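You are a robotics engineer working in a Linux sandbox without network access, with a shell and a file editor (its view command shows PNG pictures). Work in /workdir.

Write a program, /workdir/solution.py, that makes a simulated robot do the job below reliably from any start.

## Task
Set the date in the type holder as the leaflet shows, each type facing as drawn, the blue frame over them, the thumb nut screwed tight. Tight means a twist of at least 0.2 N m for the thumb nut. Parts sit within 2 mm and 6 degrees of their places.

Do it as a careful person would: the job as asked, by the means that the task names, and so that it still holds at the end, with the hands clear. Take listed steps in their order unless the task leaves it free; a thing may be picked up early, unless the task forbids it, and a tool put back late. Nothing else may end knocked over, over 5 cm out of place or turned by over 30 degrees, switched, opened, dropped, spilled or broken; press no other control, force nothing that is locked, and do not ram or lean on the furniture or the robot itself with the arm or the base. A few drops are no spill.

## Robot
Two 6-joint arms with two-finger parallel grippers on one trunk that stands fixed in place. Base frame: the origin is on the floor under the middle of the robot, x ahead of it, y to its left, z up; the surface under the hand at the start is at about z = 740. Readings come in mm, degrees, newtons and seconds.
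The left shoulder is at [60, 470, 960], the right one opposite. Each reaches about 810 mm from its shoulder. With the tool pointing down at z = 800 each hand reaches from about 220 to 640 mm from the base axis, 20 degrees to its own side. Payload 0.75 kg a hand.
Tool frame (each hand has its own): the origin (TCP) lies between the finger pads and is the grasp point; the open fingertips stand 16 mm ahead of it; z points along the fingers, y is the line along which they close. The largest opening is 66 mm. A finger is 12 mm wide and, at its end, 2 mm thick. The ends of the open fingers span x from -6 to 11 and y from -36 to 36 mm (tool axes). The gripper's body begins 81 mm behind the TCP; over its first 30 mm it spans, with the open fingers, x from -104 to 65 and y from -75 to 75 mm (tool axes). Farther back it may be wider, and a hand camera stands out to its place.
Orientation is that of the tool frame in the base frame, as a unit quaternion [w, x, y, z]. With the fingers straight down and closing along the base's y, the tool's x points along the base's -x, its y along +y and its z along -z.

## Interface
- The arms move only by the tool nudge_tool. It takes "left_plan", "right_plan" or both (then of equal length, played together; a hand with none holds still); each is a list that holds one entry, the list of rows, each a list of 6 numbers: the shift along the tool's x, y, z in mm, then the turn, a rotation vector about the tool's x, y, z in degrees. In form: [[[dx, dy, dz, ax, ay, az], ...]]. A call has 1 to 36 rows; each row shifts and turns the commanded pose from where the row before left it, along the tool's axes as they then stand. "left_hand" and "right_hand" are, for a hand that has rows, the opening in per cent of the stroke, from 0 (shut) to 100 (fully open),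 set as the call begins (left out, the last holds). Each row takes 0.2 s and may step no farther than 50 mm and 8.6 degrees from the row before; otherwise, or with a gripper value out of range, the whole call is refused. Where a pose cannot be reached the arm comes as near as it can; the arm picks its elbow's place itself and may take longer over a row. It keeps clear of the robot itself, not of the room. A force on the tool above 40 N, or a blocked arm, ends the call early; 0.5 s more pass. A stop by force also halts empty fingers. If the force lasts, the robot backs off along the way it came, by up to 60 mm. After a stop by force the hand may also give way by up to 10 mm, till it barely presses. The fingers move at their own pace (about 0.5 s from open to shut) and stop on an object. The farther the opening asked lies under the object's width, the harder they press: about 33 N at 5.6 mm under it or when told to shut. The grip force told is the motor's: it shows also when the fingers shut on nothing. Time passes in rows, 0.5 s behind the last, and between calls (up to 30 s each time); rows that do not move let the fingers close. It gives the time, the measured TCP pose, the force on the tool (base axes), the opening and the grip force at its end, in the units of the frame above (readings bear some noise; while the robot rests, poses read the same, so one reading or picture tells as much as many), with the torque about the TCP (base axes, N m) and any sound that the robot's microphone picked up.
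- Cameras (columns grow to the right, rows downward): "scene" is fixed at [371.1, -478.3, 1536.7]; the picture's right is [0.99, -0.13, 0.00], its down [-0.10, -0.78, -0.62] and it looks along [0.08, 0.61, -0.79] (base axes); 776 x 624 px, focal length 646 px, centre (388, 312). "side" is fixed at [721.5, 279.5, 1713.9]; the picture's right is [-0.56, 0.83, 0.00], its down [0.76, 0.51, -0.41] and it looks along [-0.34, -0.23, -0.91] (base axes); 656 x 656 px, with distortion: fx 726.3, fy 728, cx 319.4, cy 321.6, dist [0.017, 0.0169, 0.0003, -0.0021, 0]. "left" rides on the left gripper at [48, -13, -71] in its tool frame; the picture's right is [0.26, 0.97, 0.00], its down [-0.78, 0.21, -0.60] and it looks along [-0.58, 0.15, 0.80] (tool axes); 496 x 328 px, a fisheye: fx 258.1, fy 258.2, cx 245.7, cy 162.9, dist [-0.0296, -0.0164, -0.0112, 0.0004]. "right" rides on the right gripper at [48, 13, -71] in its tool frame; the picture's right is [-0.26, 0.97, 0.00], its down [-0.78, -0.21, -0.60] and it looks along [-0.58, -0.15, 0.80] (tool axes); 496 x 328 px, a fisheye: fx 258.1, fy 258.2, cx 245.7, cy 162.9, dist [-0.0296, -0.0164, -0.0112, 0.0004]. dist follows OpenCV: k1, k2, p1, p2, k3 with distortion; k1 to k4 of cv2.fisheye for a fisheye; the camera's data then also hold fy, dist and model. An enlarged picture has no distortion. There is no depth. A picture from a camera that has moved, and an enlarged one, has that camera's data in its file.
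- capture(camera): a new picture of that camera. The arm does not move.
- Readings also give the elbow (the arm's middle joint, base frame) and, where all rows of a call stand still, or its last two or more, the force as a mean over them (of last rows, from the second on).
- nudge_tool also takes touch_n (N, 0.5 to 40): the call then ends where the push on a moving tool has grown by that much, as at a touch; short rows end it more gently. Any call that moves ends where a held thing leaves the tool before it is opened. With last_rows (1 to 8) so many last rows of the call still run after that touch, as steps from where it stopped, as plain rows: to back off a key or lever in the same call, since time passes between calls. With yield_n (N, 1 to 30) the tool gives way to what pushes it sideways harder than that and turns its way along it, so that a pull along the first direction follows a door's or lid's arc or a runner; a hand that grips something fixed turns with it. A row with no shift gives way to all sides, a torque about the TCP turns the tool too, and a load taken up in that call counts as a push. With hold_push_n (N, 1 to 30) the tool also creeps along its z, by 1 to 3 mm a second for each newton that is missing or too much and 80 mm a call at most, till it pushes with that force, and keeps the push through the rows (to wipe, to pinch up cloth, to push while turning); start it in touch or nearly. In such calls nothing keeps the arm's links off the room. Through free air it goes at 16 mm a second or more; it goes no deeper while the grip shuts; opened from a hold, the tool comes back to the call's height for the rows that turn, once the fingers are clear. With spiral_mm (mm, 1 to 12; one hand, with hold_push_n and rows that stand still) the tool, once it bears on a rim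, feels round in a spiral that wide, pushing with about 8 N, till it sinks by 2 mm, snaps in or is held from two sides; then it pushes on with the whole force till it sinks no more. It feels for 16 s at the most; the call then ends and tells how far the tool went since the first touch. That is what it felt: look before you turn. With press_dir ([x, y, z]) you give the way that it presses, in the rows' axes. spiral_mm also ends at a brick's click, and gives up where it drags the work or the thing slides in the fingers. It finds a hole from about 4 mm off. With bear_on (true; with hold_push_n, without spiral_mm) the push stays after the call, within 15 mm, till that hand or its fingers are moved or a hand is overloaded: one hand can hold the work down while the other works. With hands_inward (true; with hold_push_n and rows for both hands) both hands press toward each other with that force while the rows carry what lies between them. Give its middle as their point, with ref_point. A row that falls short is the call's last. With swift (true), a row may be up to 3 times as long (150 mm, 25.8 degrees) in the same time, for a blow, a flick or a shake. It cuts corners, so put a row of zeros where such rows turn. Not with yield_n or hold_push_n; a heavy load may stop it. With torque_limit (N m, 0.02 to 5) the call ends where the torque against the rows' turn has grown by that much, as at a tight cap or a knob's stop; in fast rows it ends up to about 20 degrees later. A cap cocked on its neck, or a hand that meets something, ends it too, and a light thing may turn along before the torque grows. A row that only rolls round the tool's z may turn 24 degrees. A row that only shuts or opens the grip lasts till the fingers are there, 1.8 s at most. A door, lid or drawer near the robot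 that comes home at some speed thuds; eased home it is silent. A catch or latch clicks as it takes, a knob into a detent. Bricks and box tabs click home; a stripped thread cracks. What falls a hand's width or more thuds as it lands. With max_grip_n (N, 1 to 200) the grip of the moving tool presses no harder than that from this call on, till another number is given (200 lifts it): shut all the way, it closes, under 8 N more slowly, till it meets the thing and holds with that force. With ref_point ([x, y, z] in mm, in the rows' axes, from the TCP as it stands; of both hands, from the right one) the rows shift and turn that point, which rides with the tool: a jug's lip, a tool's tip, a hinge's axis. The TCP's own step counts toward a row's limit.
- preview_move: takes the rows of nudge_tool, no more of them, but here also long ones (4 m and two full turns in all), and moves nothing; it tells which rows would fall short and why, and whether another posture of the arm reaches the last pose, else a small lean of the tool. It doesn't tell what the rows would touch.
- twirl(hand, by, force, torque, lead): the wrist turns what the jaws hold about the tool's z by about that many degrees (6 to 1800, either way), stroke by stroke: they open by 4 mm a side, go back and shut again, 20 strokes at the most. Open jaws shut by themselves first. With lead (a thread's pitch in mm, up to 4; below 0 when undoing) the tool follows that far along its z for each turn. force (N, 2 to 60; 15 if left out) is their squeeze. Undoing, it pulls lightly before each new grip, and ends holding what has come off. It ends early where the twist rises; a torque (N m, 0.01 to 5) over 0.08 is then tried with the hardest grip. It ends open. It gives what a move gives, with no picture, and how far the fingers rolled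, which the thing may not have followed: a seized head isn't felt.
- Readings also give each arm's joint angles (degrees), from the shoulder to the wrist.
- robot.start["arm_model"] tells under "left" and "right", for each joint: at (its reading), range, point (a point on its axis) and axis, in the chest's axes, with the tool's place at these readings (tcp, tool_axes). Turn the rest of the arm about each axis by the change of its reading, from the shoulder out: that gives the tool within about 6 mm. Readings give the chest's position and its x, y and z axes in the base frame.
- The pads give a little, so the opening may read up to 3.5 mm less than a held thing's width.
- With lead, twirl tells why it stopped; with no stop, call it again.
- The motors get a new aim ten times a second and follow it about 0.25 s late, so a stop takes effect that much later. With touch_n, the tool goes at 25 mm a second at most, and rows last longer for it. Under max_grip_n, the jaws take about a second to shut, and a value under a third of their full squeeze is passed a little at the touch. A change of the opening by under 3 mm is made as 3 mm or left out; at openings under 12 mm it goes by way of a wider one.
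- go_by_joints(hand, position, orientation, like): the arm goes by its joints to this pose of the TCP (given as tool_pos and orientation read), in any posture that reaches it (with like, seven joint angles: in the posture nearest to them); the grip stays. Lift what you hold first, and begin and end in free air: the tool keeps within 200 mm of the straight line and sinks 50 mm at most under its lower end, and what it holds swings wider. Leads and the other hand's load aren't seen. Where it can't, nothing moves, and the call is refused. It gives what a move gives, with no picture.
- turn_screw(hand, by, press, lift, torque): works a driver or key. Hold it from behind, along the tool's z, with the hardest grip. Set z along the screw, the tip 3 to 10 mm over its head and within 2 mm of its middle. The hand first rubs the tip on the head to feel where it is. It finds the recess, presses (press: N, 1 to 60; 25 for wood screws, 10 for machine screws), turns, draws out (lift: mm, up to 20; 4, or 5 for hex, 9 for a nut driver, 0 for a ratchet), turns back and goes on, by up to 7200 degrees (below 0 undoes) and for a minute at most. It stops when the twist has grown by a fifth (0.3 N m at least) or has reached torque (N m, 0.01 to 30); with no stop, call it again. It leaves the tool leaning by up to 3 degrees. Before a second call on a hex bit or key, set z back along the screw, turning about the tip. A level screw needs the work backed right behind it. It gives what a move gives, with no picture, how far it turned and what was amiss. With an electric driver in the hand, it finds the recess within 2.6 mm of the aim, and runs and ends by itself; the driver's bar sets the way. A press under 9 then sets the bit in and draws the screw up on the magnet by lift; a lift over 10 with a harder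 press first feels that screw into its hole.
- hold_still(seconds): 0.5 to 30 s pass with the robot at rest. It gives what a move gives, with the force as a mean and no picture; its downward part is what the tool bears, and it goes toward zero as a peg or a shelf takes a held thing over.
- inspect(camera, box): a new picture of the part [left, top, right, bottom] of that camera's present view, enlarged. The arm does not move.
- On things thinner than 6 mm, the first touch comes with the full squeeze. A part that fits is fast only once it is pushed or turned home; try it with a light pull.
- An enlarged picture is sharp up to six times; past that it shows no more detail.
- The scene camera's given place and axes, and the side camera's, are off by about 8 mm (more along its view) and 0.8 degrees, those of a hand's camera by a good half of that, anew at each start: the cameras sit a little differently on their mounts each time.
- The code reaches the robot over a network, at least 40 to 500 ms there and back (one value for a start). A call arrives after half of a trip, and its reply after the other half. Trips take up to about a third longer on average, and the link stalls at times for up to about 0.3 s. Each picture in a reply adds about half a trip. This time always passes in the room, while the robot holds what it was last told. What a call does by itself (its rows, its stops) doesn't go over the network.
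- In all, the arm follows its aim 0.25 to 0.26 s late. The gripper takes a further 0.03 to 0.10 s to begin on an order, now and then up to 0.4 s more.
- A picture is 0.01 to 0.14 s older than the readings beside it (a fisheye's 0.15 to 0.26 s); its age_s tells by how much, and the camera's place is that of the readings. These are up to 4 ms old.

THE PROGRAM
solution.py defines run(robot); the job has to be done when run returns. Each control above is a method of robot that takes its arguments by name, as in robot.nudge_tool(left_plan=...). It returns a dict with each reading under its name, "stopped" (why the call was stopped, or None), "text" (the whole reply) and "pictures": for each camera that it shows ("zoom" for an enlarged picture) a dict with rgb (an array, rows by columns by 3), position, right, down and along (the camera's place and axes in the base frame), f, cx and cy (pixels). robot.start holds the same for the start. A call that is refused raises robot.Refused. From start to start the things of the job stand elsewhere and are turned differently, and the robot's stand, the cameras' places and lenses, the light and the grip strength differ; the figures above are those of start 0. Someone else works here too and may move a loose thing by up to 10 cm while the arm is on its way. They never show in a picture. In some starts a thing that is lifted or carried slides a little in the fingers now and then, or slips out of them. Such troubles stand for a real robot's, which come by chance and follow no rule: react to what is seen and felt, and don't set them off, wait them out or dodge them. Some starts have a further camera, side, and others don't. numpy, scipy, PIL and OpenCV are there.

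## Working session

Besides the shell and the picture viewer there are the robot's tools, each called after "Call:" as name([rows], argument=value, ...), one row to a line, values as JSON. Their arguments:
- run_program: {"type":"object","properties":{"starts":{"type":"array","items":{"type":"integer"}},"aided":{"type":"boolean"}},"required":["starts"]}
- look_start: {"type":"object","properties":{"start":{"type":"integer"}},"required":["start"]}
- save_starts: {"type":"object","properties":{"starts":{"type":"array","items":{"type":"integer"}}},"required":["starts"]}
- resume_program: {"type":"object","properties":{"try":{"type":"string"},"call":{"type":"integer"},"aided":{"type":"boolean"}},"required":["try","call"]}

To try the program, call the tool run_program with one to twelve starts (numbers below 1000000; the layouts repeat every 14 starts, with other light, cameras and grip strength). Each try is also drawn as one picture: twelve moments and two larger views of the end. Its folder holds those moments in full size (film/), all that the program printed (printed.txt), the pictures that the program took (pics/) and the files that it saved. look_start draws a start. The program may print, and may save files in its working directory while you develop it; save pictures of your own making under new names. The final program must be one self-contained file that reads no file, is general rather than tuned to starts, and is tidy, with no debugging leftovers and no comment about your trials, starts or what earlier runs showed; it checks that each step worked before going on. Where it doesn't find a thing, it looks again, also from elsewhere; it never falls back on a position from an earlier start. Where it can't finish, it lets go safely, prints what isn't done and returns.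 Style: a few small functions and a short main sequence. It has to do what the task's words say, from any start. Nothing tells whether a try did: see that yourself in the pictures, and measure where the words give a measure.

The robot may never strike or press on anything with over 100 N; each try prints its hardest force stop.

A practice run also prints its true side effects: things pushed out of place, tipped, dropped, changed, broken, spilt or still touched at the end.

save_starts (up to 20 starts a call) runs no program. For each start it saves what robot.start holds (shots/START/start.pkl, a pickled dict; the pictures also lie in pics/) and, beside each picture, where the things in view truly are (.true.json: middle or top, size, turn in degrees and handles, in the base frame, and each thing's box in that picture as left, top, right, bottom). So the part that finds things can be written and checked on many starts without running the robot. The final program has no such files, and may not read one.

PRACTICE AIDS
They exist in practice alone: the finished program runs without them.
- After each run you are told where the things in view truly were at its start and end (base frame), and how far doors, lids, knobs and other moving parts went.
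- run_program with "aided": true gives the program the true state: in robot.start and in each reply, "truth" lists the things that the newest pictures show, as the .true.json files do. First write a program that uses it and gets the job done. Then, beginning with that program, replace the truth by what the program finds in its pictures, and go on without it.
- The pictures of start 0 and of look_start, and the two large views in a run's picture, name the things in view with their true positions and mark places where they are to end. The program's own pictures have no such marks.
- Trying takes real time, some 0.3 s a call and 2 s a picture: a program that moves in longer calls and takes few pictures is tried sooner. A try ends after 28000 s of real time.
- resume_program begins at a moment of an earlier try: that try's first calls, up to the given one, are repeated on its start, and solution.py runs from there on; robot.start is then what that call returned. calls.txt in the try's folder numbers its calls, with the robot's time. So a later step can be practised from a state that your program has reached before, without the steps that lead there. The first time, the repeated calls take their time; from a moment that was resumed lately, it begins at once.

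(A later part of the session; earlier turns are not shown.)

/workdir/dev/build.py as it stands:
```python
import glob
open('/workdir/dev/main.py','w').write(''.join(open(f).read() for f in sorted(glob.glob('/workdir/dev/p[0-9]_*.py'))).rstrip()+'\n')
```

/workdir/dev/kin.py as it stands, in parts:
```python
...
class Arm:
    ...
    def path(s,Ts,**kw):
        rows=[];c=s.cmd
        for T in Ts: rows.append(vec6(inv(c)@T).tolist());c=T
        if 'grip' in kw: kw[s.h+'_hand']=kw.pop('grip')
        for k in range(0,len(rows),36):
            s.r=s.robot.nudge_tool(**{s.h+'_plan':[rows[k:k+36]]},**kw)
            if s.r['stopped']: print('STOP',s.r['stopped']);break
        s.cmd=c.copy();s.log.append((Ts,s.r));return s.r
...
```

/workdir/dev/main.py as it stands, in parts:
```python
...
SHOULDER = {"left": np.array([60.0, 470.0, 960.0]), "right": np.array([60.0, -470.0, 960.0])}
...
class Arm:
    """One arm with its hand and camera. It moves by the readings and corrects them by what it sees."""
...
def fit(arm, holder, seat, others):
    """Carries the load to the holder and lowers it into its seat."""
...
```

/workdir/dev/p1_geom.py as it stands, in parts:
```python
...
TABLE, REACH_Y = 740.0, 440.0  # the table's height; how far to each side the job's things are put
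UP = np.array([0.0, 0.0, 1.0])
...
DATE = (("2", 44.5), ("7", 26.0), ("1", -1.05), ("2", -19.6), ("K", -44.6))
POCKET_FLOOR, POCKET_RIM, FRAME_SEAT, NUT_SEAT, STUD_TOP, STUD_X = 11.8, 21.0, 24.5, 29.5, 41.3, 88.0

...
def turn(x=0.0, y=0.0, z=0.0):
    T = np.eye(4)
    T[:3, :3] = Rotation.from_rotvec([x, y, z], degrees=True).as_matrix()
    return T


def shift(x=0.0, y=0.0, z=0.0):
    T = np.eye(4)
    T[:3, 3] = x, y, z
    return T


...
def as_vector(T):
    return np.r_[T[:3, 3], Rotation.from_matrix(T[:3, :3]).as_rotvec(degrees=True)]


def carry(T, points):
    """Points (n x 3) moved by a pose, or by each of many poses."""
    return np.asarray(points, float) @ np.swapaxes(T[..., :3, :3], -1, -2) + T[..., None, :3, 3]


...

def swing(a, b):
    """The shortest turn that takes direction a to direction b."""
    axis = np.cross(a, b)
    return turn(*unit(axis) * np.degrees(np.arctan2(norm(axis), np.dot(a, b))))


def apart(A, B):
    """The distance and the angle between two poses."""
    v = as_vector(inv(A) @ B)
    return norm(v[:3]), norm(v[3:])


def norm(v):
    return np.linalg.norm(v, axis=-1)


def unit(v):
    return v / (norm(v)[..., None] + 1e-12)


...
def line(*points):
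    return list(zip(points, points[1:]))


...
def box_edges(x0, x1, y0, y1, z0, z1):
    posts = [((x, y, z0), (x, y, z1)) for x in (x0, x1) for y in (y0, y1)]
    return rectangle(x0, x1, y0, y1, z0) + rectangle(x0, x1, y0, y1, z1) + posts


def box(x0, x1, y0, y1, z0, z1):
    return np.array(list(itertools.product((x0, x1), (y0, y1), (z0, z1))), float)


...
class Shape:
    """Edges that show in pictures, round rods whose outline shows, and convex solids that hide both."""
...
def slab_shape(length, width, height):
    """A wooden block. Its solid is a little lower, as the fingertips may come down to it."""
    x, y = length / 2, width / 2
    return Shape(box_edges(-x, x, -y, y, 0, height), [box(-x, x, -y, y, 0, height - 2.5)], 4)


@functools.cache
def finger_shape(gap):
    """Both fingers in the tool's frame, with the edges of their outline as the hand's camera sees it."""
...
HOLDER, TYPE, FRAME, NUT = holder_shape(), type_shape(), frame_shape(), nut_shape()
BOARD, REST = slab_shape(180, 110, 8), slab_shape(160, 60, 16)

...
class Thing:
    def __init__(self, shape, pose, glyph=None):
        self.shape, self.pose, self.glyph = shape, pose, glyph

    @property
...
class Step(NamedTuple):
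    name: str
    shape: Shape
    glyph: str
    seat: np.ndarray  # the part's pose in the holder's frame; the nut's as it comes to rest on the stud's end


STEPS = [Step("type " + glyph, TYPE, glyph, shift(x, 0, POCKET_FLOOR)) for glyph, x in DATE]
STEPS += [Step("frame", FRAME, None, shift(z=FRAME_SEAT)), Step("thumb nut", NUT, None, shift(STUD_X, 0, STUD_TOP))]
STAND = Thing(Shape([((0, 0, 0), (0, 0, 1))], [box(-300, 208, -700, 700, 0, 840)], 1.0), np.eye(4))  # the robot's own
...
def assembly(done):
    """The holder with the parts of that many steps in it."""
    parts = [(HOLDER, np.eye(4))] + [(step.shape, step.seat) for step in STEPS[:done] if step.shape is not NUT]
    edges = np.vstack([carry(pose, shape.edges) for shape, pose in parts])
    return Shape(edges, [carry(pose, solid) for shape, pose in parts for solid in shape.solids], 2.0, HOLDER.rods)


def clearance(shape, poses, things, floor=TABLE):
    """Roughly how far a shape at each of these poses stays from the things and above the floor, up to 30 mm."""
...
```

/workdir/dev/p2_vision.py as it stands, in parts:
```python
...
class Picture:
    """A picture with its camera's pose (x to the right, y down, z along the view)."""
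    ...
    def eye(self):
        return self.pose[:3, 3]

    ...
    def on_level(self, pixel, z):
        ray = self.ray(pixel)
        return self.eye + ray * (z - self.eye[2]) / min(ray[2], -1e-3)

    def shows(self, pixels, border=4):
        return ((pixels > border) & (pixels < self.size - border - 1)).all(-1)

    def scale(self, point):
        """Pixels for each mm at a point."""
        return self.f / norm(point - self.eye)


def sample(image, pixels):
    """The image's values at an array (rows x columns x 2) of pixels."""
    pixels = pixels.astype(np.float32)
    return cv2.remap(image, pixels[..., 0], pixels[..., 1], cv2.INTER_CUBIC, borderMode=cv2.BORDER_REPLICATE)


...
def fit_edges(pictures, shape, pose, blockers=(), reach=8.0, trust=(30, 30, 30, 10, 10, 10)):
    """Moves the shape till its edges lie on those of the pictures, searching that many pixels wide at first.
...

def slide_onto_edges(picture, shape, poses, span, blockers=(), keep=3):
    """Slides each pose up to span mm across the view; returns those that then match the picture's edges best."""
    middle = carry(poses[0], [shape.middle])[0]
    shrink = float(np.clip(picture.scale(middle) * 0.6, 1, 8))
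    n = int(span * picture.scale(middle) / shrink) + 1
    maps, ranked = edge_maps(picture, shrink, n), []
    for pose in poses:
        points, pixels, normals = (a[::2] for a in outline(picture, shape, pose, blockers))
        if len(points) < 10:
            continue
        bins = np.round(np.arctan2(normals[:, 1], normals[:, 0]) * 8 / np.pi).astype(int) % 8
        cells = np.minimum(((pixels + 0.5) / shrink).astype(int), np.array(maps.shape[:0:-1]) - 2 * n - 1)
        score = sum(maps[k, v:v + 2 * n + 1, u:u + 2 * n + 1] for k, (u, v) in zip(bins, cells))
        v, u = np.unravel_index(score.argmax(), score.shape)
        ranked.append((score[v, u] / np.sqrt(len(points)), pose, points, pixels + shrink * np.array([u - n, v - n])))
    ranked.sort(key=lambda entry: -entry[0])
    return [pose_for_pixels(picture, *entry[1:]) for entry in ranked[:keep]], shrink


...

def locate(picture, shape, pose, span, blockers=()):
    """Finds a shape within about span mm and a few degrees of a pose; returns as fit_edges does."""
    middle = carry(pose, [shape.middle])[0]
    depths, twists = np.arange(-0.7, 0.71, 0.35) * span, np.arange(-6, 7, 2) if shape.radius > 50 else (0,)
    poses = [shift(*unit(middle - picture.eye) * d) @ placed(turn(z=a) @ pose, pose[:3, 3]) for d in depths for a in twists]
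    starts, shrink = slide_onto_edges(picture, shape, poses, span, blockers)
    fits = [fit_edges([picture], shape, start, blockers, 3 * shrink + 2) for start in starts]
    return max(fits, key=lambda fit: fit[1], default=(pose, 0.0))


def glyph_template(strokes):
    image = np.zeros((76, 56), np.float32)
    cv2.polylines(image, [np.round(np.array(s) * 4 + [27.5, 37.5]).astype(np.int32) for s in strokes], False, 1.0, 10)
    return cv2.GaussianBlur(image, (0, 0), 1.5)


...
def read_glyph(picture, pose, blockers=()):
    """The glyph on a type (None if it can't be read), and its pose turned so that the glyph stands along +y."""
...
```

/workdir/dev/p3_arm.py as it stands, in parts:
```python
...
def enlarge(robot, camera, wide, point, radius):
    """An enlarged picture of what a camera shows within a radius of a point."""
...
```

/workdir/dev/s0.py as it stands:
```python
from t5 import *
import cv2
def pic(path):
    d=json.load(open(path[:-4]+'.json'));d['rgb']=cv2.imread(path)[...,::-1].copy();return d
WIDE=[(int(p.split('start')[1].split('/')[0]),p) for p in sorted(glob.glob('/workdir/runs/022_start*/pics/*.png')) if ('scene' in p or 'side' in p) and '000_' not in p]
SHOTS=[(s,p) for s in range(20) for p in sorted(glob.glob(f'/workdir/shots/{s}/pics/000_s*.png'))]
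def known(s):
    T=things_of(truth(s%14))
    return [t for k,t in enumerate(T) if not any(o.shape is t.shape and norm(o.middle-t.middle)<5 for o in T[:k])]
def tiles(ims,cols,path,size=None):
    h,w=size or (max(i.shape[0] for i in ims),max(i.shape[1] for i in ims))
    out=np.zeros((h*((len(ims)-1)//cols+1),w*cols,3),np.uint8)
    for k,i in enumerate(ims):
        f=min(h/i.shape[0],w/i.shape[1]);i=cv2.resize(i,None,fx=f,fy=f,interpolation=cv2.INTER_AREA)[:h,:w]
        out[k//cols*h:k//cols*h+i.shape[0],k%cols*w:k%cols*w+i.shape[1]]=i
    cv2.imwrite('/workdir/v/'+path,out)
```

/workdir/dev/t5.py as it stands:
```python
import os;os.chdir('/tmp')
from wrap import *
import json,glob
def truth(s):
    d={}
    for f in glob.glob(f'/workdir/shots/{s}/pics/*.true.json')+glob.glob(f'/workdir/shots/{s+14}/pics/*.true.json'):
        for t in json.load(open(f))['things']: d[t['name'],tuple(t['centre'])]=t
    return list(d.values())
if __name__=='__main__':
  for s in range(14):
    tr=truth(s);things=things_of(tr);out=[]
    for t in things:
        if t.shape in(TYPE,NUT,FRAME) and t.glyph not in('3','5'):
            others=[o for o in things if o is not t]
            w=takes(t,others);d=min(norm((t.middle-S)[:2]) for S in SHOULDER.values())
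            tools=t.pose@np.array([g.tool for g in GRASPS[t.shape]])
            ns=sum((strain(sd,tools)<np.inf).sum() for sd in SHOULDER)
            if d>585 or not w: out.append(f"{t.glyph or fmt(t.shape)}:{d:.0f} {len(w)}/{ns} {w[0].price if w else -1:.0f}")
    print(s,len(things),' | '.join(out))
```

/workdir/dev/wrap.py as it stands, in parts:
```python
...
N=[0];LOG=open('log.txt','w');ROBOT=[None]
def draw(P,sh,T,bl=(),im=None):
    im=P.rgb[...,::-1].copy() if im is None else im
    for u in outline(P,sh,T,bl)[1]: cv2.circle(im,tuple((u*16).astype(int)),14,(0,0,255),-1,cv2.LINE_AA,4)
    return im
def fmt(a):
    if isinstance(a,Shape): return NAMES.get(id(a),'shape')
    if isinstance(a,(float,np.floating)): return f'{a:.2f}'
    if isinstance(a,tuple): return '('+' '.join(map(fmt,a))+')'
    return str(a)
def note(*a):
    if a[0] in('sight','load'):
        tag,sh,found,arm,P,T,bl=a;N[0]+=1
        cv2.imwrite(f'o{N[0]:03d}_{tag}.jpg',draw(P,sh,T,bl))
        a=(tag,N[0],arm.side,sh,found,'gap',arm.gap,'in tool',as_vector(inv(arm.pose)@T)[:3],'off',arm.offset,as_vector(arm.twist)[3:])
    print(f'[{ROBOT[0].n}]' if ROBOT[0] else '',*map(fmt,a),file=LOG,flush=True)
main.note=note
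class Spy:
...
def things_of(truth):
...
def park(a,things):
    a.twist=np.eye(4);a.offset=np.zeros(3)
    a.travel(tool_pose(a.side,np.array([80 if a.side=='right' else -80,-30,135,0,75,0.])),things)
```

View /workdir/v/a.png

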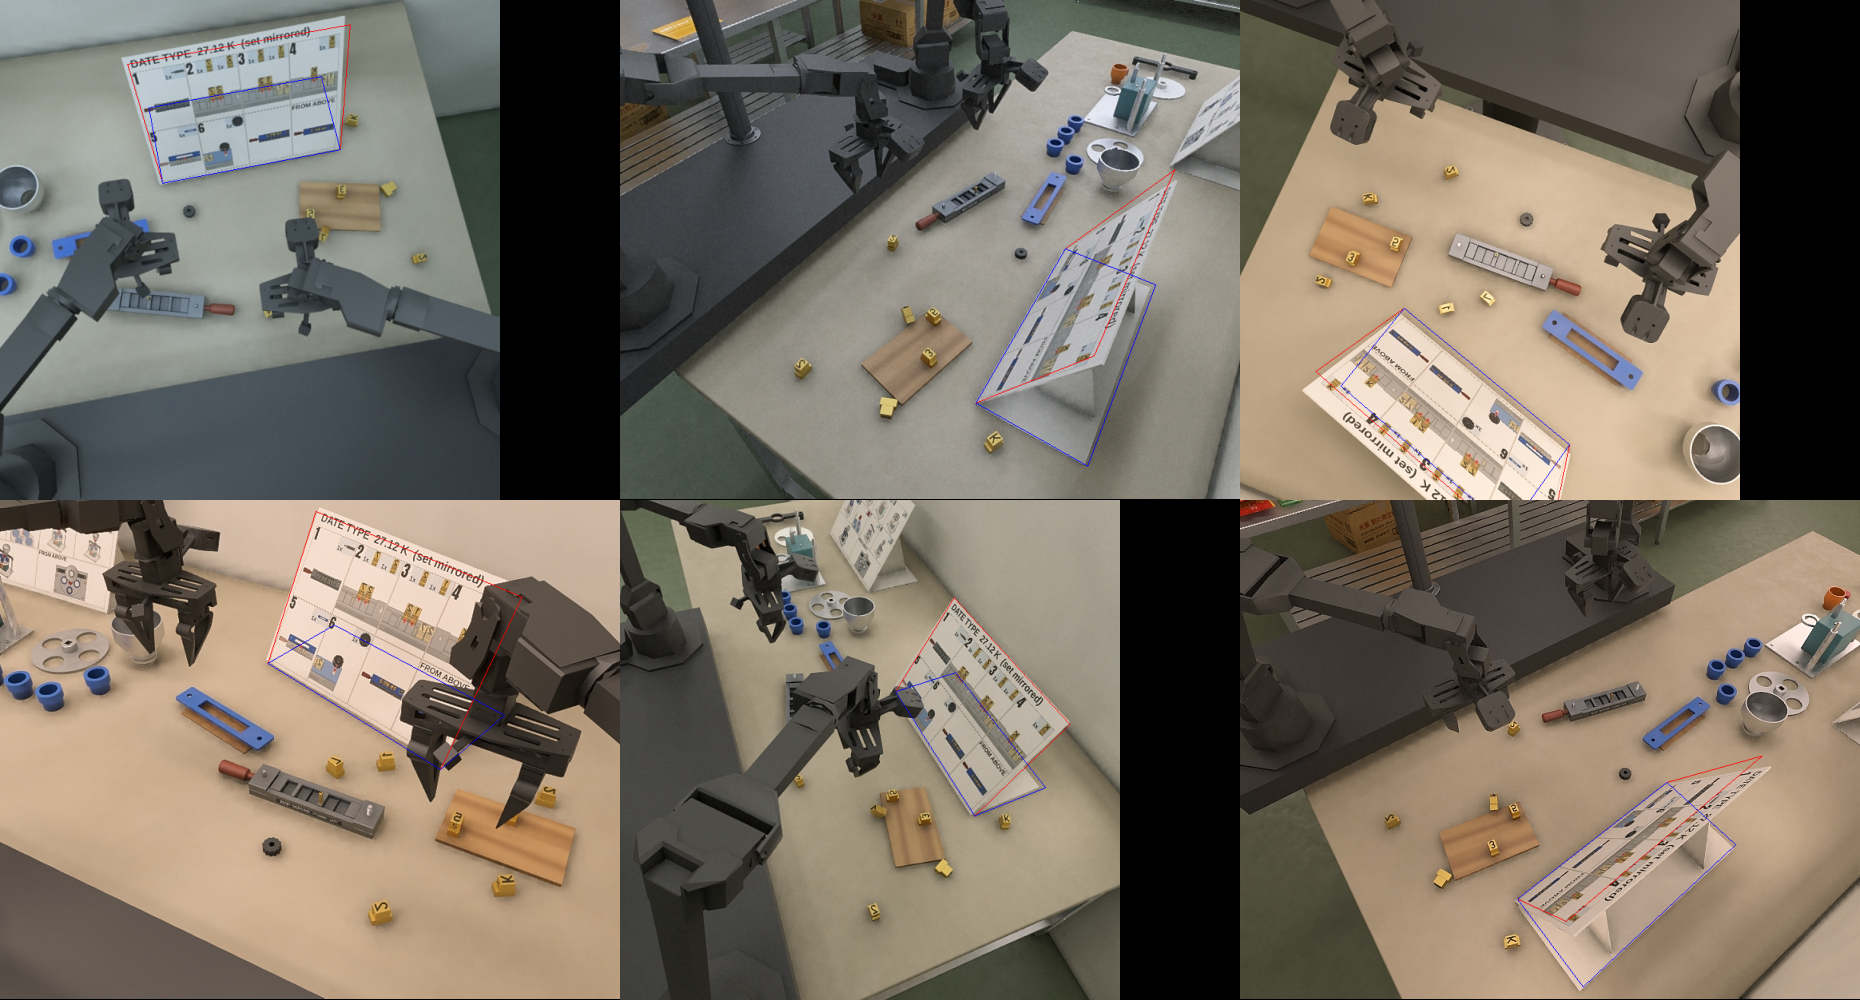

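```bash
cd /workdir/dev; python3 - <<'EOF'
import re
s=open('p1_geom.py').read()
s=s.replace('''@functools.cache
def finger_shape(gap):''','''def leaflet_shape():
    """A sheet that leans back over its foot; its front faces -y."""
    sheet = [(-210, -96.5, 1), (210, -96.5, 1), (210, 56.5, 265), (-210, 56.5, 265)]
    return Shape(line(*sheet, sheet[0]), [sheet + [(-210, 96.5, 0), (210, 96.5, 0)]], 6)


@functools.cache
def finger_shape(gap):''')
s=s.replace("BOARD, REST = slab_shape(180, 110, 8), slab_shape(160, 60, 16)","BOARD, REST, LEAFLET = slab_shape(180, 110, 8), slab_shape(160, 60, 16), leaflet_shape()")
open('p1_geom.py','w').write(s)
s=open('p2_vision.py').read()
s=s.replace("def slide_onto_edges(picture, shape, poses, span, blockers=(), keep=3):","def slide_onto_edges(picture, shape, poses, span, blockers=(), keep=3, grain=0.6):")
s=s.replace("picture.scale(middle) * 0.6, 1, 8","picture.scale(middle) * grain, 1, 8")
open('p2_vision.py','w').write(s)
EOF
cat > p4_survey.py <<'EOF'
# ---------------------------------------------------------------- finding the things on the table

GRID = np.array([[(x, y, TABLE) for y in range(-480, 481, 10)] for x in range(200, 701, 10)], float)


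def colours(picture):
    """Masks for the colours of the job's things, judged against the table's own."""
    rgb = cv2.GaussianBlur(picture.rgb.astype(np.float32), (0, 0), 0.7) + 8
    pixels = picture.pixels(GRID[8:-8, 8:-8])
    table = sample(rgb, pixels)[picture.shows(pixels)]
    table = np.median(table[table.sum(1) >= np.percentile(table.sum(1), 60)], axis=0)
    red, green, blue = np.moveaxis(np.log(rgb / table), 2, 0)
    a, b = red - green, green - blue
    return {"table": (np.abs(a) < 0.06) & (np.abs(b - 0.02) < 0.09) & (green > -0.55),
            "brass": (b > 0.17) & (b > 2 * a + 0.07) & (a > -0.1), "wood": (a > 0.09) & (a < 0.27) & (b > 0.03) & (b < 2 * a),
            "red": (a > 0.3) & (b < 0.35), "blue": (b < -0.3) & (a < -0.1), "dark": (green < -0.5) & (np.abs(a) < 0.2) & (b < 0.1) & (b > -0.3)}


def silhouette(picture, things, grow):
    """The pixels that the things cover, and those within so many more."""
    mask = np.zeros(picture.rgb.shape[:2], np.uint8)
    for thing in things:
        for solid in thing.shape.solids:
            cv2.fillConvexPoly(mask, cv2.convexHull(picture.pixels(carry(thing.pose, solid)).round().astype(np.int32)), 1)
    return cv2.dilate(mask, np.ones((2 * grow + 1, 2 * grow + 1), np.uint8)) > 0


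def blobs(picture, mask, least, most):
    """The patches of a mask that lie over the table and are so many mm across, largest first."""
    mask = cv2.morphologyEx(cv2.morphologyEx(mask.astype(np.uint8), cv2.MORPH_CLOSE, np.ones((3, 3))), cv2.MORPH_OPEN, np.ones((3, 3)))
    count, labels, stats, middles = cv2.connectedComponentsWithStats(mask)
    for k in 1 + np.argsort(-stats[1:, 4]):
        point = picture.on_level(middles[k], TABLE + 12)
        if 215 < point[0] < 900 and abs(point[1]) < REACH_Y + 70 and least < np.sqrt(stats[k, 4]) / picture.scale(point) < most:
            yield labels == k, point


def best_fit(picture, shape, poses, span, blockers=(), keep=3, grain=0.6):
    """The pose near one of these that fits the picture best, and the share of the edges that were found."""
    starts, shrink = slide_onto_edges(picture, shape, poses, span, blockers, keep, grain)
    fits = [fit_edges([picture], shape, start, blockers, 3 * shrink + 2) for start in starts]
    return max(fits, key=lambda fit: fit[1], default=(poses[0], 0.0))


def find_leaflet(view):
    poses = [shift(x, y, TABLE) @ turn(z=a) for x in range(680, 900, 50) for y in range(-250, 251, 50) for a in range(-120, -59, 4)]
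    return best_fit(view, LEAFLET, poses, 40, keep=8, grain=3.5)


EOF
python3 build.py; cat > s3.py <<'EOF'
from s0 import *
ims=[]
for s,p in [w for w in WIDE if 'scene' in w[1]]+[w for w in SHOTS if 'scene' in w[1]]:
    P=Picture(pic(p));t0=time.time();T,f=find_leaflet(P)
    print(s,s%14,f'{f:.2f} {time.time()-t0:.1f}',as_vector(T))
    im=draw(P,LEAFLET,T);C=colours(P)
    for k,c in dict(brass=(0,255,255),wood=(0,90,160),red=(0,0,255),blue=(255,0,0),dark=(60,0,60),table=(200,255,200)).items(): im[C[k]]=c
    ims.append(draw(P,LEAFLET,T,im=im))
tiles(ims[:12],4,'a.png',(400,497))
EOF
python3 s3.py
```

```text
20 6 0.99 0.6 [768.3 118.6 744.2   0.2   0.2 -85.5]
21 7 1.00 0.7 [ 804.8  -28.9  741.5    0.5   -0.3 -101.6]
23 9 0.89 0.6 [742.9  26.2 713.5   0.2  -0.5 -85.6]
25 11 1.00 0.7 [854.3  -8.8 718.2   1.    0.5 -76.6]
26 12 1.00 0.8 [819.1   6.4 732.6   0.5  -0.7 -97.4]
27 13 1.00 0.6 [770.3  55.  741.4  -0.7  -0.4 -93.8]
29 1 1.00 0.6 [703.3 -56.3 739.4  -0.7  -0.4 -88.9]
31 3 1.00 0.8 [ 765.5 -125.6  734.2    1.2   -0.1  -93.8]
32 4 1.00 0.7 [769.1  51.1 739.6   0.7   1.  -82. ]
33 5 1.00 0.7 [ 814.3  158.5  734.1    0.2   -0.7 -108.3]
37 9 1.00 0.8 [747.6  37.3 729.8   1.5   0.2 -84.5]
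43 1 1.00 0.8 [727.5 -42.9 729.1  -0.1  -0.1 -86.6]
0 0 1.00 0.6 [793.7 111.5 740.8   0.7  -0.7 -75.5]
1 1 0.95 0.6 [713.3 -37.5 725.4  -0.3  -0.6 -87.6]
2 2 1.00 0.7 [790.9  20.2 724.7  -1.2   0.1 -94.1]
3 3 1.00 0.6 [ 761.  -137.2  741.9    0.2   -0.8  -95.2]
4 4 1.00 0.7 [791.6  47.  727.    0.4   0.5 -82.3]
5 5 0.90 0.7 [ 819.3  168.9  738.4   -1.1   -0.5 -108.4]
6 6 1.00 0.7 [788.4 103.5 734.5   1.1   1.1 -84.5]
7 7 0.99 0.8 [ 790.4  -29.9  756.2    0.1    0.4 -101.8]
8 8 1.00 0.7 [800.   71.5 760.    1.   -0.1 -97.7]
9 9 0.98 0.6 [749.   13.2 751.3  -0.   -1.5 -86. ]
10 10 1.00 0.6 [743.9  49.1 734.7  -0.5  -0.9 -71.6]
11 11 1.00 0.9 [862.7 -49.  746.    1.   -1.  -77.8]
12 12 1.00 0.8 [802.7  -4.8 734.6   0.2  -0.5 -97.8]
13 13 1.00 0.8 [778.1  61.4 736.5  -0.    0.3 -94.3]
14 0 0.94 0.7 [804.7 159.  719.9   4.    0.4 -73.9]
15 1 1.00 0.6 [722.1 -52.3 752.2  -0.8  -0.2 -88.3]
16 2 1.00 0.7 [791.3  -1.6 735.3  -0.2  -1.2 -94.8]
17 3 0.93 0.8 [ 748.5 -124.5  730.1   -1.     0.7  -93.9]
18 4 0.93 0.7 [773.4  47.4 734.   -0.5  -0.4 -82.4]
19 5 1.00 0.9 [ 813.9  144.2  730.4    0.2   -0.8 -108.3]
```

View /workdir/v/a.png

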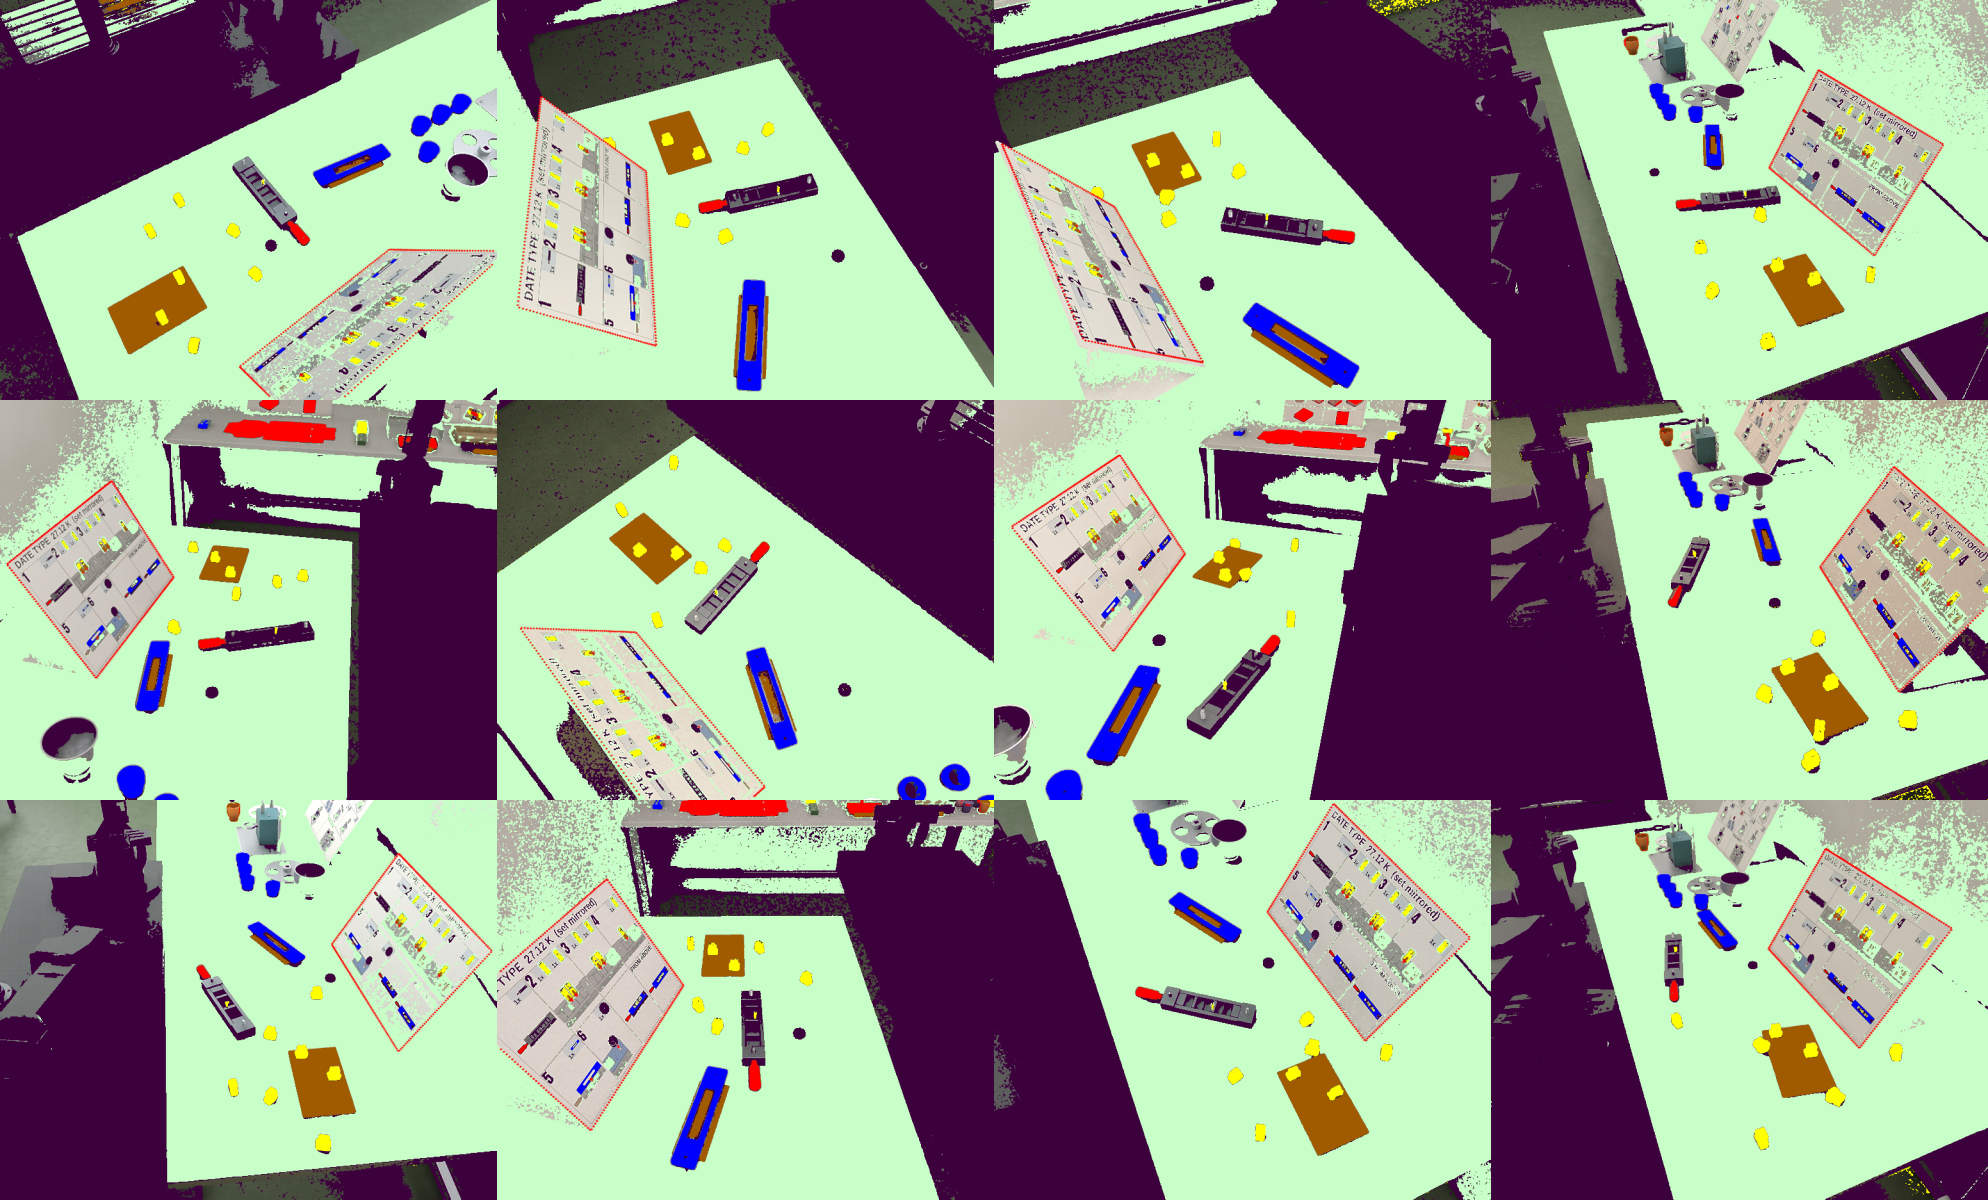

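```bash
cd /workdir; grep -h "nudge_tool" runs/0{17,18,19,20}*/log.txt | cut -c1-700 | head -5; grep -h "press\|seated\|set down\|hover" runs/01[3-6]*/log.txt | cut -c1-170 | tail -42
```

```text
    nudge_tool time_s: 826.9 | left joints allow a turn about the tool's z of: [200.0, -140.0] | stopped in row 12 (left hand): the torque grew by the amount asked; the commanded pose is now the measured one {'stopped': 'stopped in row 12 (left hand): the torque grew by the amount asked; the commanded pose is now the measured one', "left joints allow a turn about the tool's z of": [200.0, -140.0], 'stopped in row 12 (left hand)': 'the torque grew by the amount asked; the commanded pose is now the measured one'}
[27] set down 13 -3.44
[32] set down 6 -1.56
[33] set down 13 -1.76
[60] hover 36.50 (10.58 2.45) (19.44 2.72) True [-0.5 -0.4 -0.1 -0.2  0.2  0.3]
[61] hover 36.50 (0.75 1.25) (1.24 1.27) True [-0.7 -0.9  0.3 -1.2  0.1 -0.5]
[69] hover 14.50 (0.32 0.47) (22.08 1.02) False [ 0.  -0.4  0.4 -0.2 -0.  -0.1]
[71] hover 14.50 (0.47 0.45) (0.91 0.61) True [-0.1 -0.4  0.6 -0.6 -0.2 -0.2]
[73] seated [-0.2  0.3  0.5  0.5  0.1 -0. ]
[103] hover 36.50 (3.88 0.28) (14.55 0.30) False [-0.8  0.1  1.2 -0.1  0.2  0.1]
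[104] hover 36.50 (0.94 1.28) (2.04 1.36) True [-1.1 -0.7  1.6 -1.3  0.2 -0.2]
[111] hover 14.50 (0.58 1.26) (23.13 0.37) True [ 0.5 -0.1  0.4 -0.2 -0.   0.1]
[114] hover 14.50 (0.70 0.36) (0.80 0.56) True [ 0.4  0.1  0.4 -0.2 -0.1 -0. ]
[116] seated [ 0.3 -0.1  0.5  0.3 -0.3  0.1]
[143] set down 6 1.42
[166] hover 36.50 (3.01 0.98) (12.41 1.11) True [-0.3 -0.  -1.   0.3 -0.  -0.3]
[167] hover 36.50 (0.48 0.49) (1.10 0.51) True [-0.7 -0.2 -0.8 -0.2 -0.1 -0.5]
[171] hover 14.50 (0.51 0.37) (21.66 0.79) True [ 0.   0.   0.3  0.3 -0.1  0.1]
[172] hover 14.50 (0.53 0.33) (0.30 0.33) True [ 0.   0.2 -0.3  0.1  0.2  0.2]
[174] seated [ 0.6 -0.5 -0.6  0.3  0.3  0.2]
[199] set down 6 0.22
[230] hover 36.50 (3.83 1.56) (14.92 1.56) True [-0.3 -0.1  0.2 -0.   0.1 -0. ]
[231] hover 36.50 (0.98 1.13) (1.31 1.15) True [-0.6 -0.6  1.  -1.1 -0.2 -0.1]
[234] hover 14.50 (0.93 0.58) (22.39 0.85) True [ 0.3  0.5  0.5  0.2  0.  -0.1]
[235] hover 14.50 (0.30 0.22) (0.53 0.46) True [ 0.3  0.2  0.3  0.4  0.1 -0.2]
[237] seated [-0.1 -0.1  0.5  0.8 -0.4 -0.1]
[264] set down 6 -0.17
[288] hover 36.50 (3.31 0.57) (14.88 0.62) True [ 0.8 -0.6  0.8 -0.4 -0.   0.1]
[290] hover 36.50 (0.67 0.66) (1.39 1.03) True [-0.6 -0.1 -0.5 -0.1 -0.2 -0.4]
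[298] hover 14.50 (1.43 0.47) (22.73 0.61) False [ 0.2 -0.5 -1.  -0.1 -0.1  0.1]
[302] hover 14.50 (1.24 0.51) (2.25 0.38) True [ 0.6  0.  -0.   0.1 -0.4  0.2]
[304] seated [  4.3  -0.2   4.4   0.6 -25.    0.1]
[329] hover 43 (5.26 1.69) (11.84 1.57) True [-0.6  0.7  0.3 -0.1  0.1  0. ]
[330] hover 43 (0.74 0.33) (0.53 0.16) True [-0.4  0.2 -0.2  0.1 -0.1 -0. ]
[334] hover 21 (2.74 2.78) (23.98 2.63) True [-0.3  0.5 -0.   0.3  0.1 -0.1]
[338] hover 21 (2.83 0.70) (2.90 0.94) True [ 0.2  0.5  0.4  0.3 -0.1 -0.4]
[340] seated [-0.6  0.3 16.7  1.2  9.1  0.2]
[365] set down 6 -2.10
[366] set down 13 -2.70
[392] hover 25 (11.79 3.53) (22.47 3.54) True [ 0.2 -0.1 -0.1 -0.1 -0.4  0.4]
[395] hover 25 (5.54 6.04) (5.79 5.74) True [-0.5 -0.3 -1.5 -0.1  0.3  0.1]
[397] hover 25 (6.11 9.18) (5.22 9.43) True [ 0.1  0.6 -0.   0.1  0.3  0.2]
[399] hover 25 (8.51 7.01) (8.32 7.19) True [ 0.7  0.4 -0.1  0.2 -0.  -0.4]
```

```bash
cd /workdir/dev; python3 - <<'EOF'
s=open('p1_geom.py').read()
s=s.replace('''    return Shape(box_edges(-x, x, -y, y, 0, height), [box(-x, x, -y, y, 0, height - 2.5)], 4)''','''    return Shape(box_edges(-x, x, -y, y, 0, height), [box(-x, x, -y, y, -6, height - 2.5)], 4)''')
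s=s.replace('''def swing(a, b):''','''def about(point, rotation):
    """A turn about a point."""
    return shift(*point) @ rotation @ shift(*-point)


def swing(a, b):''')
s=s.replace('''POCKET_FLOOR, POCKET_RIM, FRAME_SEAT, NUT_SEAT, STUD_TOP, STUD_X = 11.8, 21.0, 24.5, 29.5, 41.3, 88.0''','''POCKET_FLOOR, FRAME_SEAT, NUT_SEAT, NUT_START, STUD_TOP, STUD_X = 12.0, 25.0, 30.0, 37.7, 41.3, 88.0''')
s=s.replace('''    def __init__(self, shape, pose, glyph=None):
        self.shape, self.pose, self.glyph = shape, pose, glyph
''','''    def __init__(self, shape, pose, glyph=None, camera=None):
        self.shape, self.pose, self.glyph, self.camera = shape, pose, glyph, camera
''')
s=s.replace("shift(STUD_X, 0, STUD_TOP))]","shift(STUD_X, 0, NUT_START))]").replace("the nut's as it comes to rest on the stud's end","the nut's where the thread begins")
open('p1_geom.py','w').write(s)

s=open('p2_vision.py').read()
a=s.index('def locate(');b=s.index('def glyph_template')
s=s[:a]+'''def best_fit(picture, shape, poses, span, blockers=(), keep=3, grain=0.6):
    """The pose near one of these that fits the picture best, and the share of the edges that were found."""
    starts, shrink = slide_onto_edges(picture, shape, poses, span, blockers, keep, grain)
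    fits = [fit_edges([picture], shape, start, blockers, 3 * shrink + 2) for start in starts]
    return max(fits, key=lambda fit: fit[1], default=(poses[0], 0.0))


def locate(picture, shape, pose, span, blockers=()):
    """Finds a shape within about span mm and a few degrees of a pose; returns as best_fit does."""
    middle = carry(pose, [shape.middle])[0]
    twists = range(-8, 9, 2) if shape.radius > 50 else (-10, 0, 10)
    poses = [shift(*unit(middle - picture.eye) * depth) @ about(pose[:3, 3], turn(z=a)) @ pose
             for depth in np.linspace(-0.7, 0.7, 5) * span for a in twists]
    return best_fit(picture, shape, poses, span, blockers)


'''+s[b:]
open('p2_vision.py','w').write(s)

s=open('p4_survey.py').read()
s=s[:s.index('def blobs(')]+'''def patches(picture, mask, least, most):
    """The patches of a mask that lie over the table and are so many mm across, largest first."""
    count, labels, stats, middles = cv2.connectedComponentsWithStats(cv2.morphologyEx(mask.astype(np.uint8), cv2.MORPH_OPEN, np.ones((3, 3))))
    for k in 1 + np.argsort(-stats[1:, 4]):
        point = picture.on_level(middles[k], TABLE + 13)
        if 215 < point[0] < 900 and abs(point[1]) < REACH_Y + 70 and least < np.sqrt(stats[k, 4]) / picture.scale(point) < most:
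            yield labels == k, point


def attitudes(yaws, tilts=(np.eye(4),)):
    return [turn(z=yaw) @ tilt for yaw in yaws for tilt in tilts]


class Kind(NamedTuple):
    """How a kind of thing is found."""
    shape: Shape
    colour: str
    across: tuple  # the least and the most that its patch of that colour measures
    anchor: tuple  # the point of the shape at the patch's middle
    ways: list  # the ways in which it may lie, the usual ones first


FALLEN = [turn(**{axis: angle}) for axis in "xy" for angle in (25, 45, 65, 90, 105, 180, -25, -45, -65, -90, -105)]
KINDS = [Kind(HOLDER, "red", (15, 45), (-140, 0, 13), [attitudes(range(0, 360, 2))]),
         Kind(FRAME, "blue", (40, 110), (0, 0, 0), [attitudes(range(0, 180, 2))]),
         Kind(BOARD, "wood", (70, 180), (0, 0, 8), [attitudes(range(0, 180, 2))]),
         Kind(REST, "wood", (60, 125), (0, 0, 13), [attitudes(range(0, 180, 2))]),
         Kind(TYPE, "brass", (15, 60), (0, 0, 14), [attitudes(range(0, 180, 8)), attitudes(range(0, 180, 12), FALLEN)]),
         Kind(NUT, "dark", (14, 34), (0, 0, 7), [attitudes((0, 10, 20)), attitudes(range(0, 180, 10), [turn(x=90)])])]


def examine(picture, kind, point, blockers):
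    """The thing of that kind near a point in an enlarged picture, if there is one."""
    pose, found, glyph = None, 0.0, None
    for ways in kind.ways:
        poses = shift(*point) @ np.array(ways) @ shift(*-np.array(kind.anchor))
        pose, found = max((pose, found), best_fit(picture, kind.shape, poses, 22, blockers, 3 + len(ways) // 25), key=lambda fit: fit[1])
        if kind.shape is TYPE and found > 0.55:
            glyph, pose = read_glyph(picture, pose, blockers)
        if found > 0.7 and (glyph or kind.shape is not TYPE):
            break
    note("examine", kind.shape, found, glyph, picture, pose, blockers)
    return Thing(kind.shape, pose, glyph) if found > 0.6 else None


def ground(thing, eye, pivot, supports):
    """Squares a thing up with the table, turning it about a pivot, and slides it along the line of sight till it rests.

    Tells whether that is about where its size in the picture puts it.
    """
    axis = max(np.vstack([thing.pose[:3, :3].T, -thing.pose[:3, :3].T]), key=lambda way: way[2])
    if axis[2] > np.cos(np.radians(9)):
        thing.pose = about(pivot, swing(axis, UP)) @ thing.pose
    way = unit(thing.middle - eye)
    drop = (TABLE - carry(thing.pose, thing.shape.points)[:, 2].min()) / min(way[2], -0.05)
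    poses = np.array([shift(*way * (drop - back)) @ thing.pose for back in range(60)])
    back = (clearance(thing.shape, shift(z=-2) @ poses, supports, 0) > -1.5).argmax()
    thing.pose = poses[back]
    return abs(drop - back) < 25 + 0.1 * norm(thing.middle - eye)


class Table:
    """What is known of the things on the table, and how many of the steps are done."""

    def __init__(self, robot):
        self.robot, self.things, self.done, self.view = robot, [], 0, None

    def all(self, *shapes):
        return [thing for thing in self.things if thing.shape in shapes]

    def besides(self, thing):
        return [other for other in self.things if other is not thing]

    @property
    def holder(self):
        return next(iter(self.all(assembly(self.done))), None)

    @property
    def seated(self):
        return [Thing(step.shape, self.holder.pose @ step.seat, step.glyph) for step in STEPS[:self.done] if self.holder]

    def capture(self, camera):
        return Picture(self.robot.capture(camera=camera)["pictures"][camera])

    def survey(self):
        """Keeps the things that look the same as before to the scene camera, and finds the others."""
        before, self.view = self.view, self.capture("scene")
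        changed = norm(self.view.tone - (before or self.view).tone) > 25
        self.things = [thing for thing in self.things if changed[silhouette(self.view, [thing], 1)].sum()
                       <= 0.03 * silhouette(self.view, [thing], 1).sum()]
        self.search("scene", self.view)

    def search(self, camera, view, fingers=()):
        """Looks closely at each patch of a picture that may be a thing not yet known."""
        masks = colours(view)
        seen = [thing for thing in self.things if thing.camera == camera == "scene"]
        if not fingers and not any(thing.shape is LEAFLET for thing in seen):
            seen += self.find_leaflet(camera, view)
        for kind in KINDS:
            kind = kind._replace(shape=assembly(self.done)) if kind.shape is HOLDER else kind
            covers = [thing for thing in seen if thing.shape not in (BOARD, REST) and (kind.shape is NUT or thing is not self.holder)]
            mask = cv2.morphologyEx(masks[kind.colour].astype(np.uint8), cv2.MORPH_CLOSE, np.ones((3, 3))) > 0
            mask &= ~silhouette(view, covers + (self.seated if self.holder in seen else []), 3)
            while (kind.shape is TYPE or not self.all(kind.shape)) and (patch := next(patches(view, mask, *kind.across), None)):
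                region, point = patch
                picture = enlarge(self.robot, camera, view, point, norm(kind.shape.corners - kind.anchor).max() + 26)
                thing = examine(picture, kind, point, [*seen, *fingers])
                if thing and (region & silhouette(view, [thing], 2)).sum() > 0.25 * region.sum():
                    region = silhouette(view, [thing], 3)
                    seen += self.admit(thing, camera, view, masks, bool(fingers), seen)
                mask &= ~region

    def find_leaflet(self, camera, view):
        poses = [shift(x, y, TABLE) @ turn(z=a) for x in range(680, 900, 50) for y in range(-250, 251, 50) for a in range(-120, -59, 4)]
        pose, found = best_fit(view, LEAFLET, poses, 40, keep=8, grain=3.5)
        note("examine", LEAFLET, found, None, view, pose, [])
        return self.admit(Thing(LEAFLET, pose), camera, view, None, False, []) if found > 0.7 else []

    def admit(self, thing, camera, view, masks, by_hand, seen):
        """Puts a thing that was seen on the list, unless it is known from another picture; returns what stands there."""
        found = [thing]
        if thing.shape is FRAME and masks["wood"][silhouette(view, found, 8)].mean() > 0.05:
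            found.append(Thing(REST, thing.pose @ shift(z=-16)))
        supports = self.all(BOARD, REST, assembly(self.done)) if len(found) == 1 and thing.shape in (TYPE, NUT, FRAME) else []
        if not ground(found[-1], view.eye, view.eye if by_hand else thing.middle, supports):
            return []
        if len(found) == 2:
            thing.pose = found[1].pose @ shift(z=16)
        for new in found:
            new.camera = camera
            twins = [old for old in self.things + self.seated if old.shape is new.shape and old not in seen
                     and (new.shape is not TYPE or norm(old.middle - new.middle) < 40 and (old.glyph == new.glyph or None in (old.glyph, new.glyph)))]
            if all(new.glyph and not old.glyph for old in twins):
                self.things = [old for old in self.things if old not in twins] + [new]
        return found

    def free_spots(self):
        """Places where the scene camera now sees bare table, each with a price for how narrow it is."""
        view = self.capture("scene")
        pixels, mask = view.pixels(GRID), colours(view)["table"] & ~silhouette(view, self.all(LEAFLET), 3)
        bare = (sample(cv2.blur(mask.astype(np.float32), (5, 5)), pixels) > 0.6) & view.shows(pixels)
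        room = 10 * cv2.distanceTransform(np.pad(bare, 1).astype(np.uint8), cv2.DIST_L2, 5)[1:-1, 1:-1]
        spots = np.dstack([GRID[..., :2], 0.5 * np.maximum(65 - room, 0) + 0.2 * np.maximum(330 - GRID[..., 0], 0)])
        return spots[1::2, ::2][((room > 32) & (GRID[..., 0] > 265))[1::2, ::2]]


'''
open('p4_survey.py','w').write(s)

s=open('wrap.py').read()
s=s.replace("    print(f'[{ROBOT[0].n}]'","""    if a[0]=='examine':
        tag,sh,found,g,P,T,bl=a;N[0]+=1
        cv2.imwrite(f'o{N[0]:03d}_{tag}.jpg',draw(P,sh,T,bl) if T is not None else P.rgb[...,::-1])
        a=(tag,N[0],sh,found,g,None if T is None else as_vector(T))
    print(f'[{ROBOT[0].n}]'""")
s+='''
def compare(found,true):
    """errors of found things against the truth"""
    out=[];left=list(found)
    for t in true:
        c=[f for f in left if f.shape is t.shape or (t.shape is HOLDER and f.shape.radius>130 and f.shape is not LEAFLET)]
        f=min(c,key=lambda f:norm(f.middle-t.middle),default=None)
        name=t.glyph or fmt(t.shape)
        if f is None or norm(f.middle-t.middle)>50: out.append(name+':MISSING');continue
        left.remove(f);tw=list(t.shape.twins)+([turn(z=180)] if t.shape in(BOARD,REST) else [])
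        ang=min(apart(f.pose@w,t.pose)[1] for w in tw)
        out.append(f"{name}{'' if f.glyph==t.glyph else '='+str(f.glyph)}:{norm((f.middle-t.middle)[:2]):.0f}/{(f.middle-t.middle)[2]:.0f}/{ang:.0f}")
    return ' '.join(out+[f'EXTRA {fmt(f.shape)}{f.glyph}{f.middle}' for f in left if f.shape is not LEAFLET])
'''
open('wrap.py','w').write(s)
EOF
python3 build.py; cd ..; cat > solution.py <<'EOF'
import sys;sys.path.insert(0,'/workdir/dev')
from wrap import *
def run(robot):
    robot=Spy(robot)
    A={s:Arm(robot,s) for s in SHOULDER}
    for a in A.values(): park(a,[])
    T=Table(robot);t0=time.time();T.survey();note('time',time.time()-t0)
    print(compare(T.things,things_of(robot.start['truth'])))
    old=list(T.things);v=T.view;T.survey();print('kept',sum(t in old for t in T.things),len(old),np.percentile(norm(v.tone-T.view.tone),[50,99,99.9]),len(T.free_spots()))
EOF
```

```text
(no output)
```

Call:
run_program(starts=[29], aided=true)

```text
start 29: the program ran to its end; ended at 26 s after 18 calls; force stops 0; side effects: none; picture: runs/023_start29/film.png
truly, at the start (base frame, mm): type holder middle [341.0, 176.0, 761.0], turned 75.0 degrees; figure one type middle [517.0, -346.0, 748.0], turned 115.0 degrees; letter kay type middle [692.0, -298.0, 755.0], turned 157.0 degrees; figure two type middle [348.0, -372.0, 755.0], turned 0.0 degrees; figure seven type middle [435.0, -176.0, 760.0], turned -122.0 degrees; figure two type middle [291.0, -31.0, 755.0], turned -166.0 degrees; blue clamp frame middle [507.0, 304.0, 758.0], turned -86.0 degrees; thumb nut middle [540.0, 108.0, 746.0], turned -6.0 degrees; figure five type middle [481.0, -154.0, 763.0], turned -102.0 degrees; type board middle [496.0, -227.0, 744.0],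 turned -102.0 degrees; figure three type middle [524.0, -233.0, 763.0], turned -102.0 degrees; date type leaflet middle [719.0, -41.0, 873.0], turned -88.0 degrees; frame rest middle [507.0, 304.0, 748.0], turned -86.0 degrees
truly, at the end (base frame, mm): type holder middle [341.0, 176.0, 761.0], turned 75.0 degrees; figure one type middle [517.0, -346.0, 748.0], turned 115.0 degrees; letter kay type middle [692.0, -298.0, 755.0], turned 157.0 degrees; figure two type middle [348.0, -372.0, 755.0], turned 0.0 degrees; figure seven type middle [435.0, -176.0, 760.0], turned -122.0 degrees; figure two type middle [291.0, -31.0, 755.0], turned -166.0 degrees; blue clamp frame middle [507.0, 304.0, 758.0], turned -86.0 degrees; thumb nut middle [540.0, 108.0, 746.0], turned -6.0 degrees
HOLDER:18/0/1 1=None:26/-6/90 K:MISSING 2=None:25/1/117 7:22/7/44 2:22/0/0 FRAME:15/0/1 NUT:18/0/1 5:23/-2/0 BOARD:24/0/0 3:24/-2/1 REST:15/0/1
kept 12 12 [ 0.7 24.  64.8] 370
```

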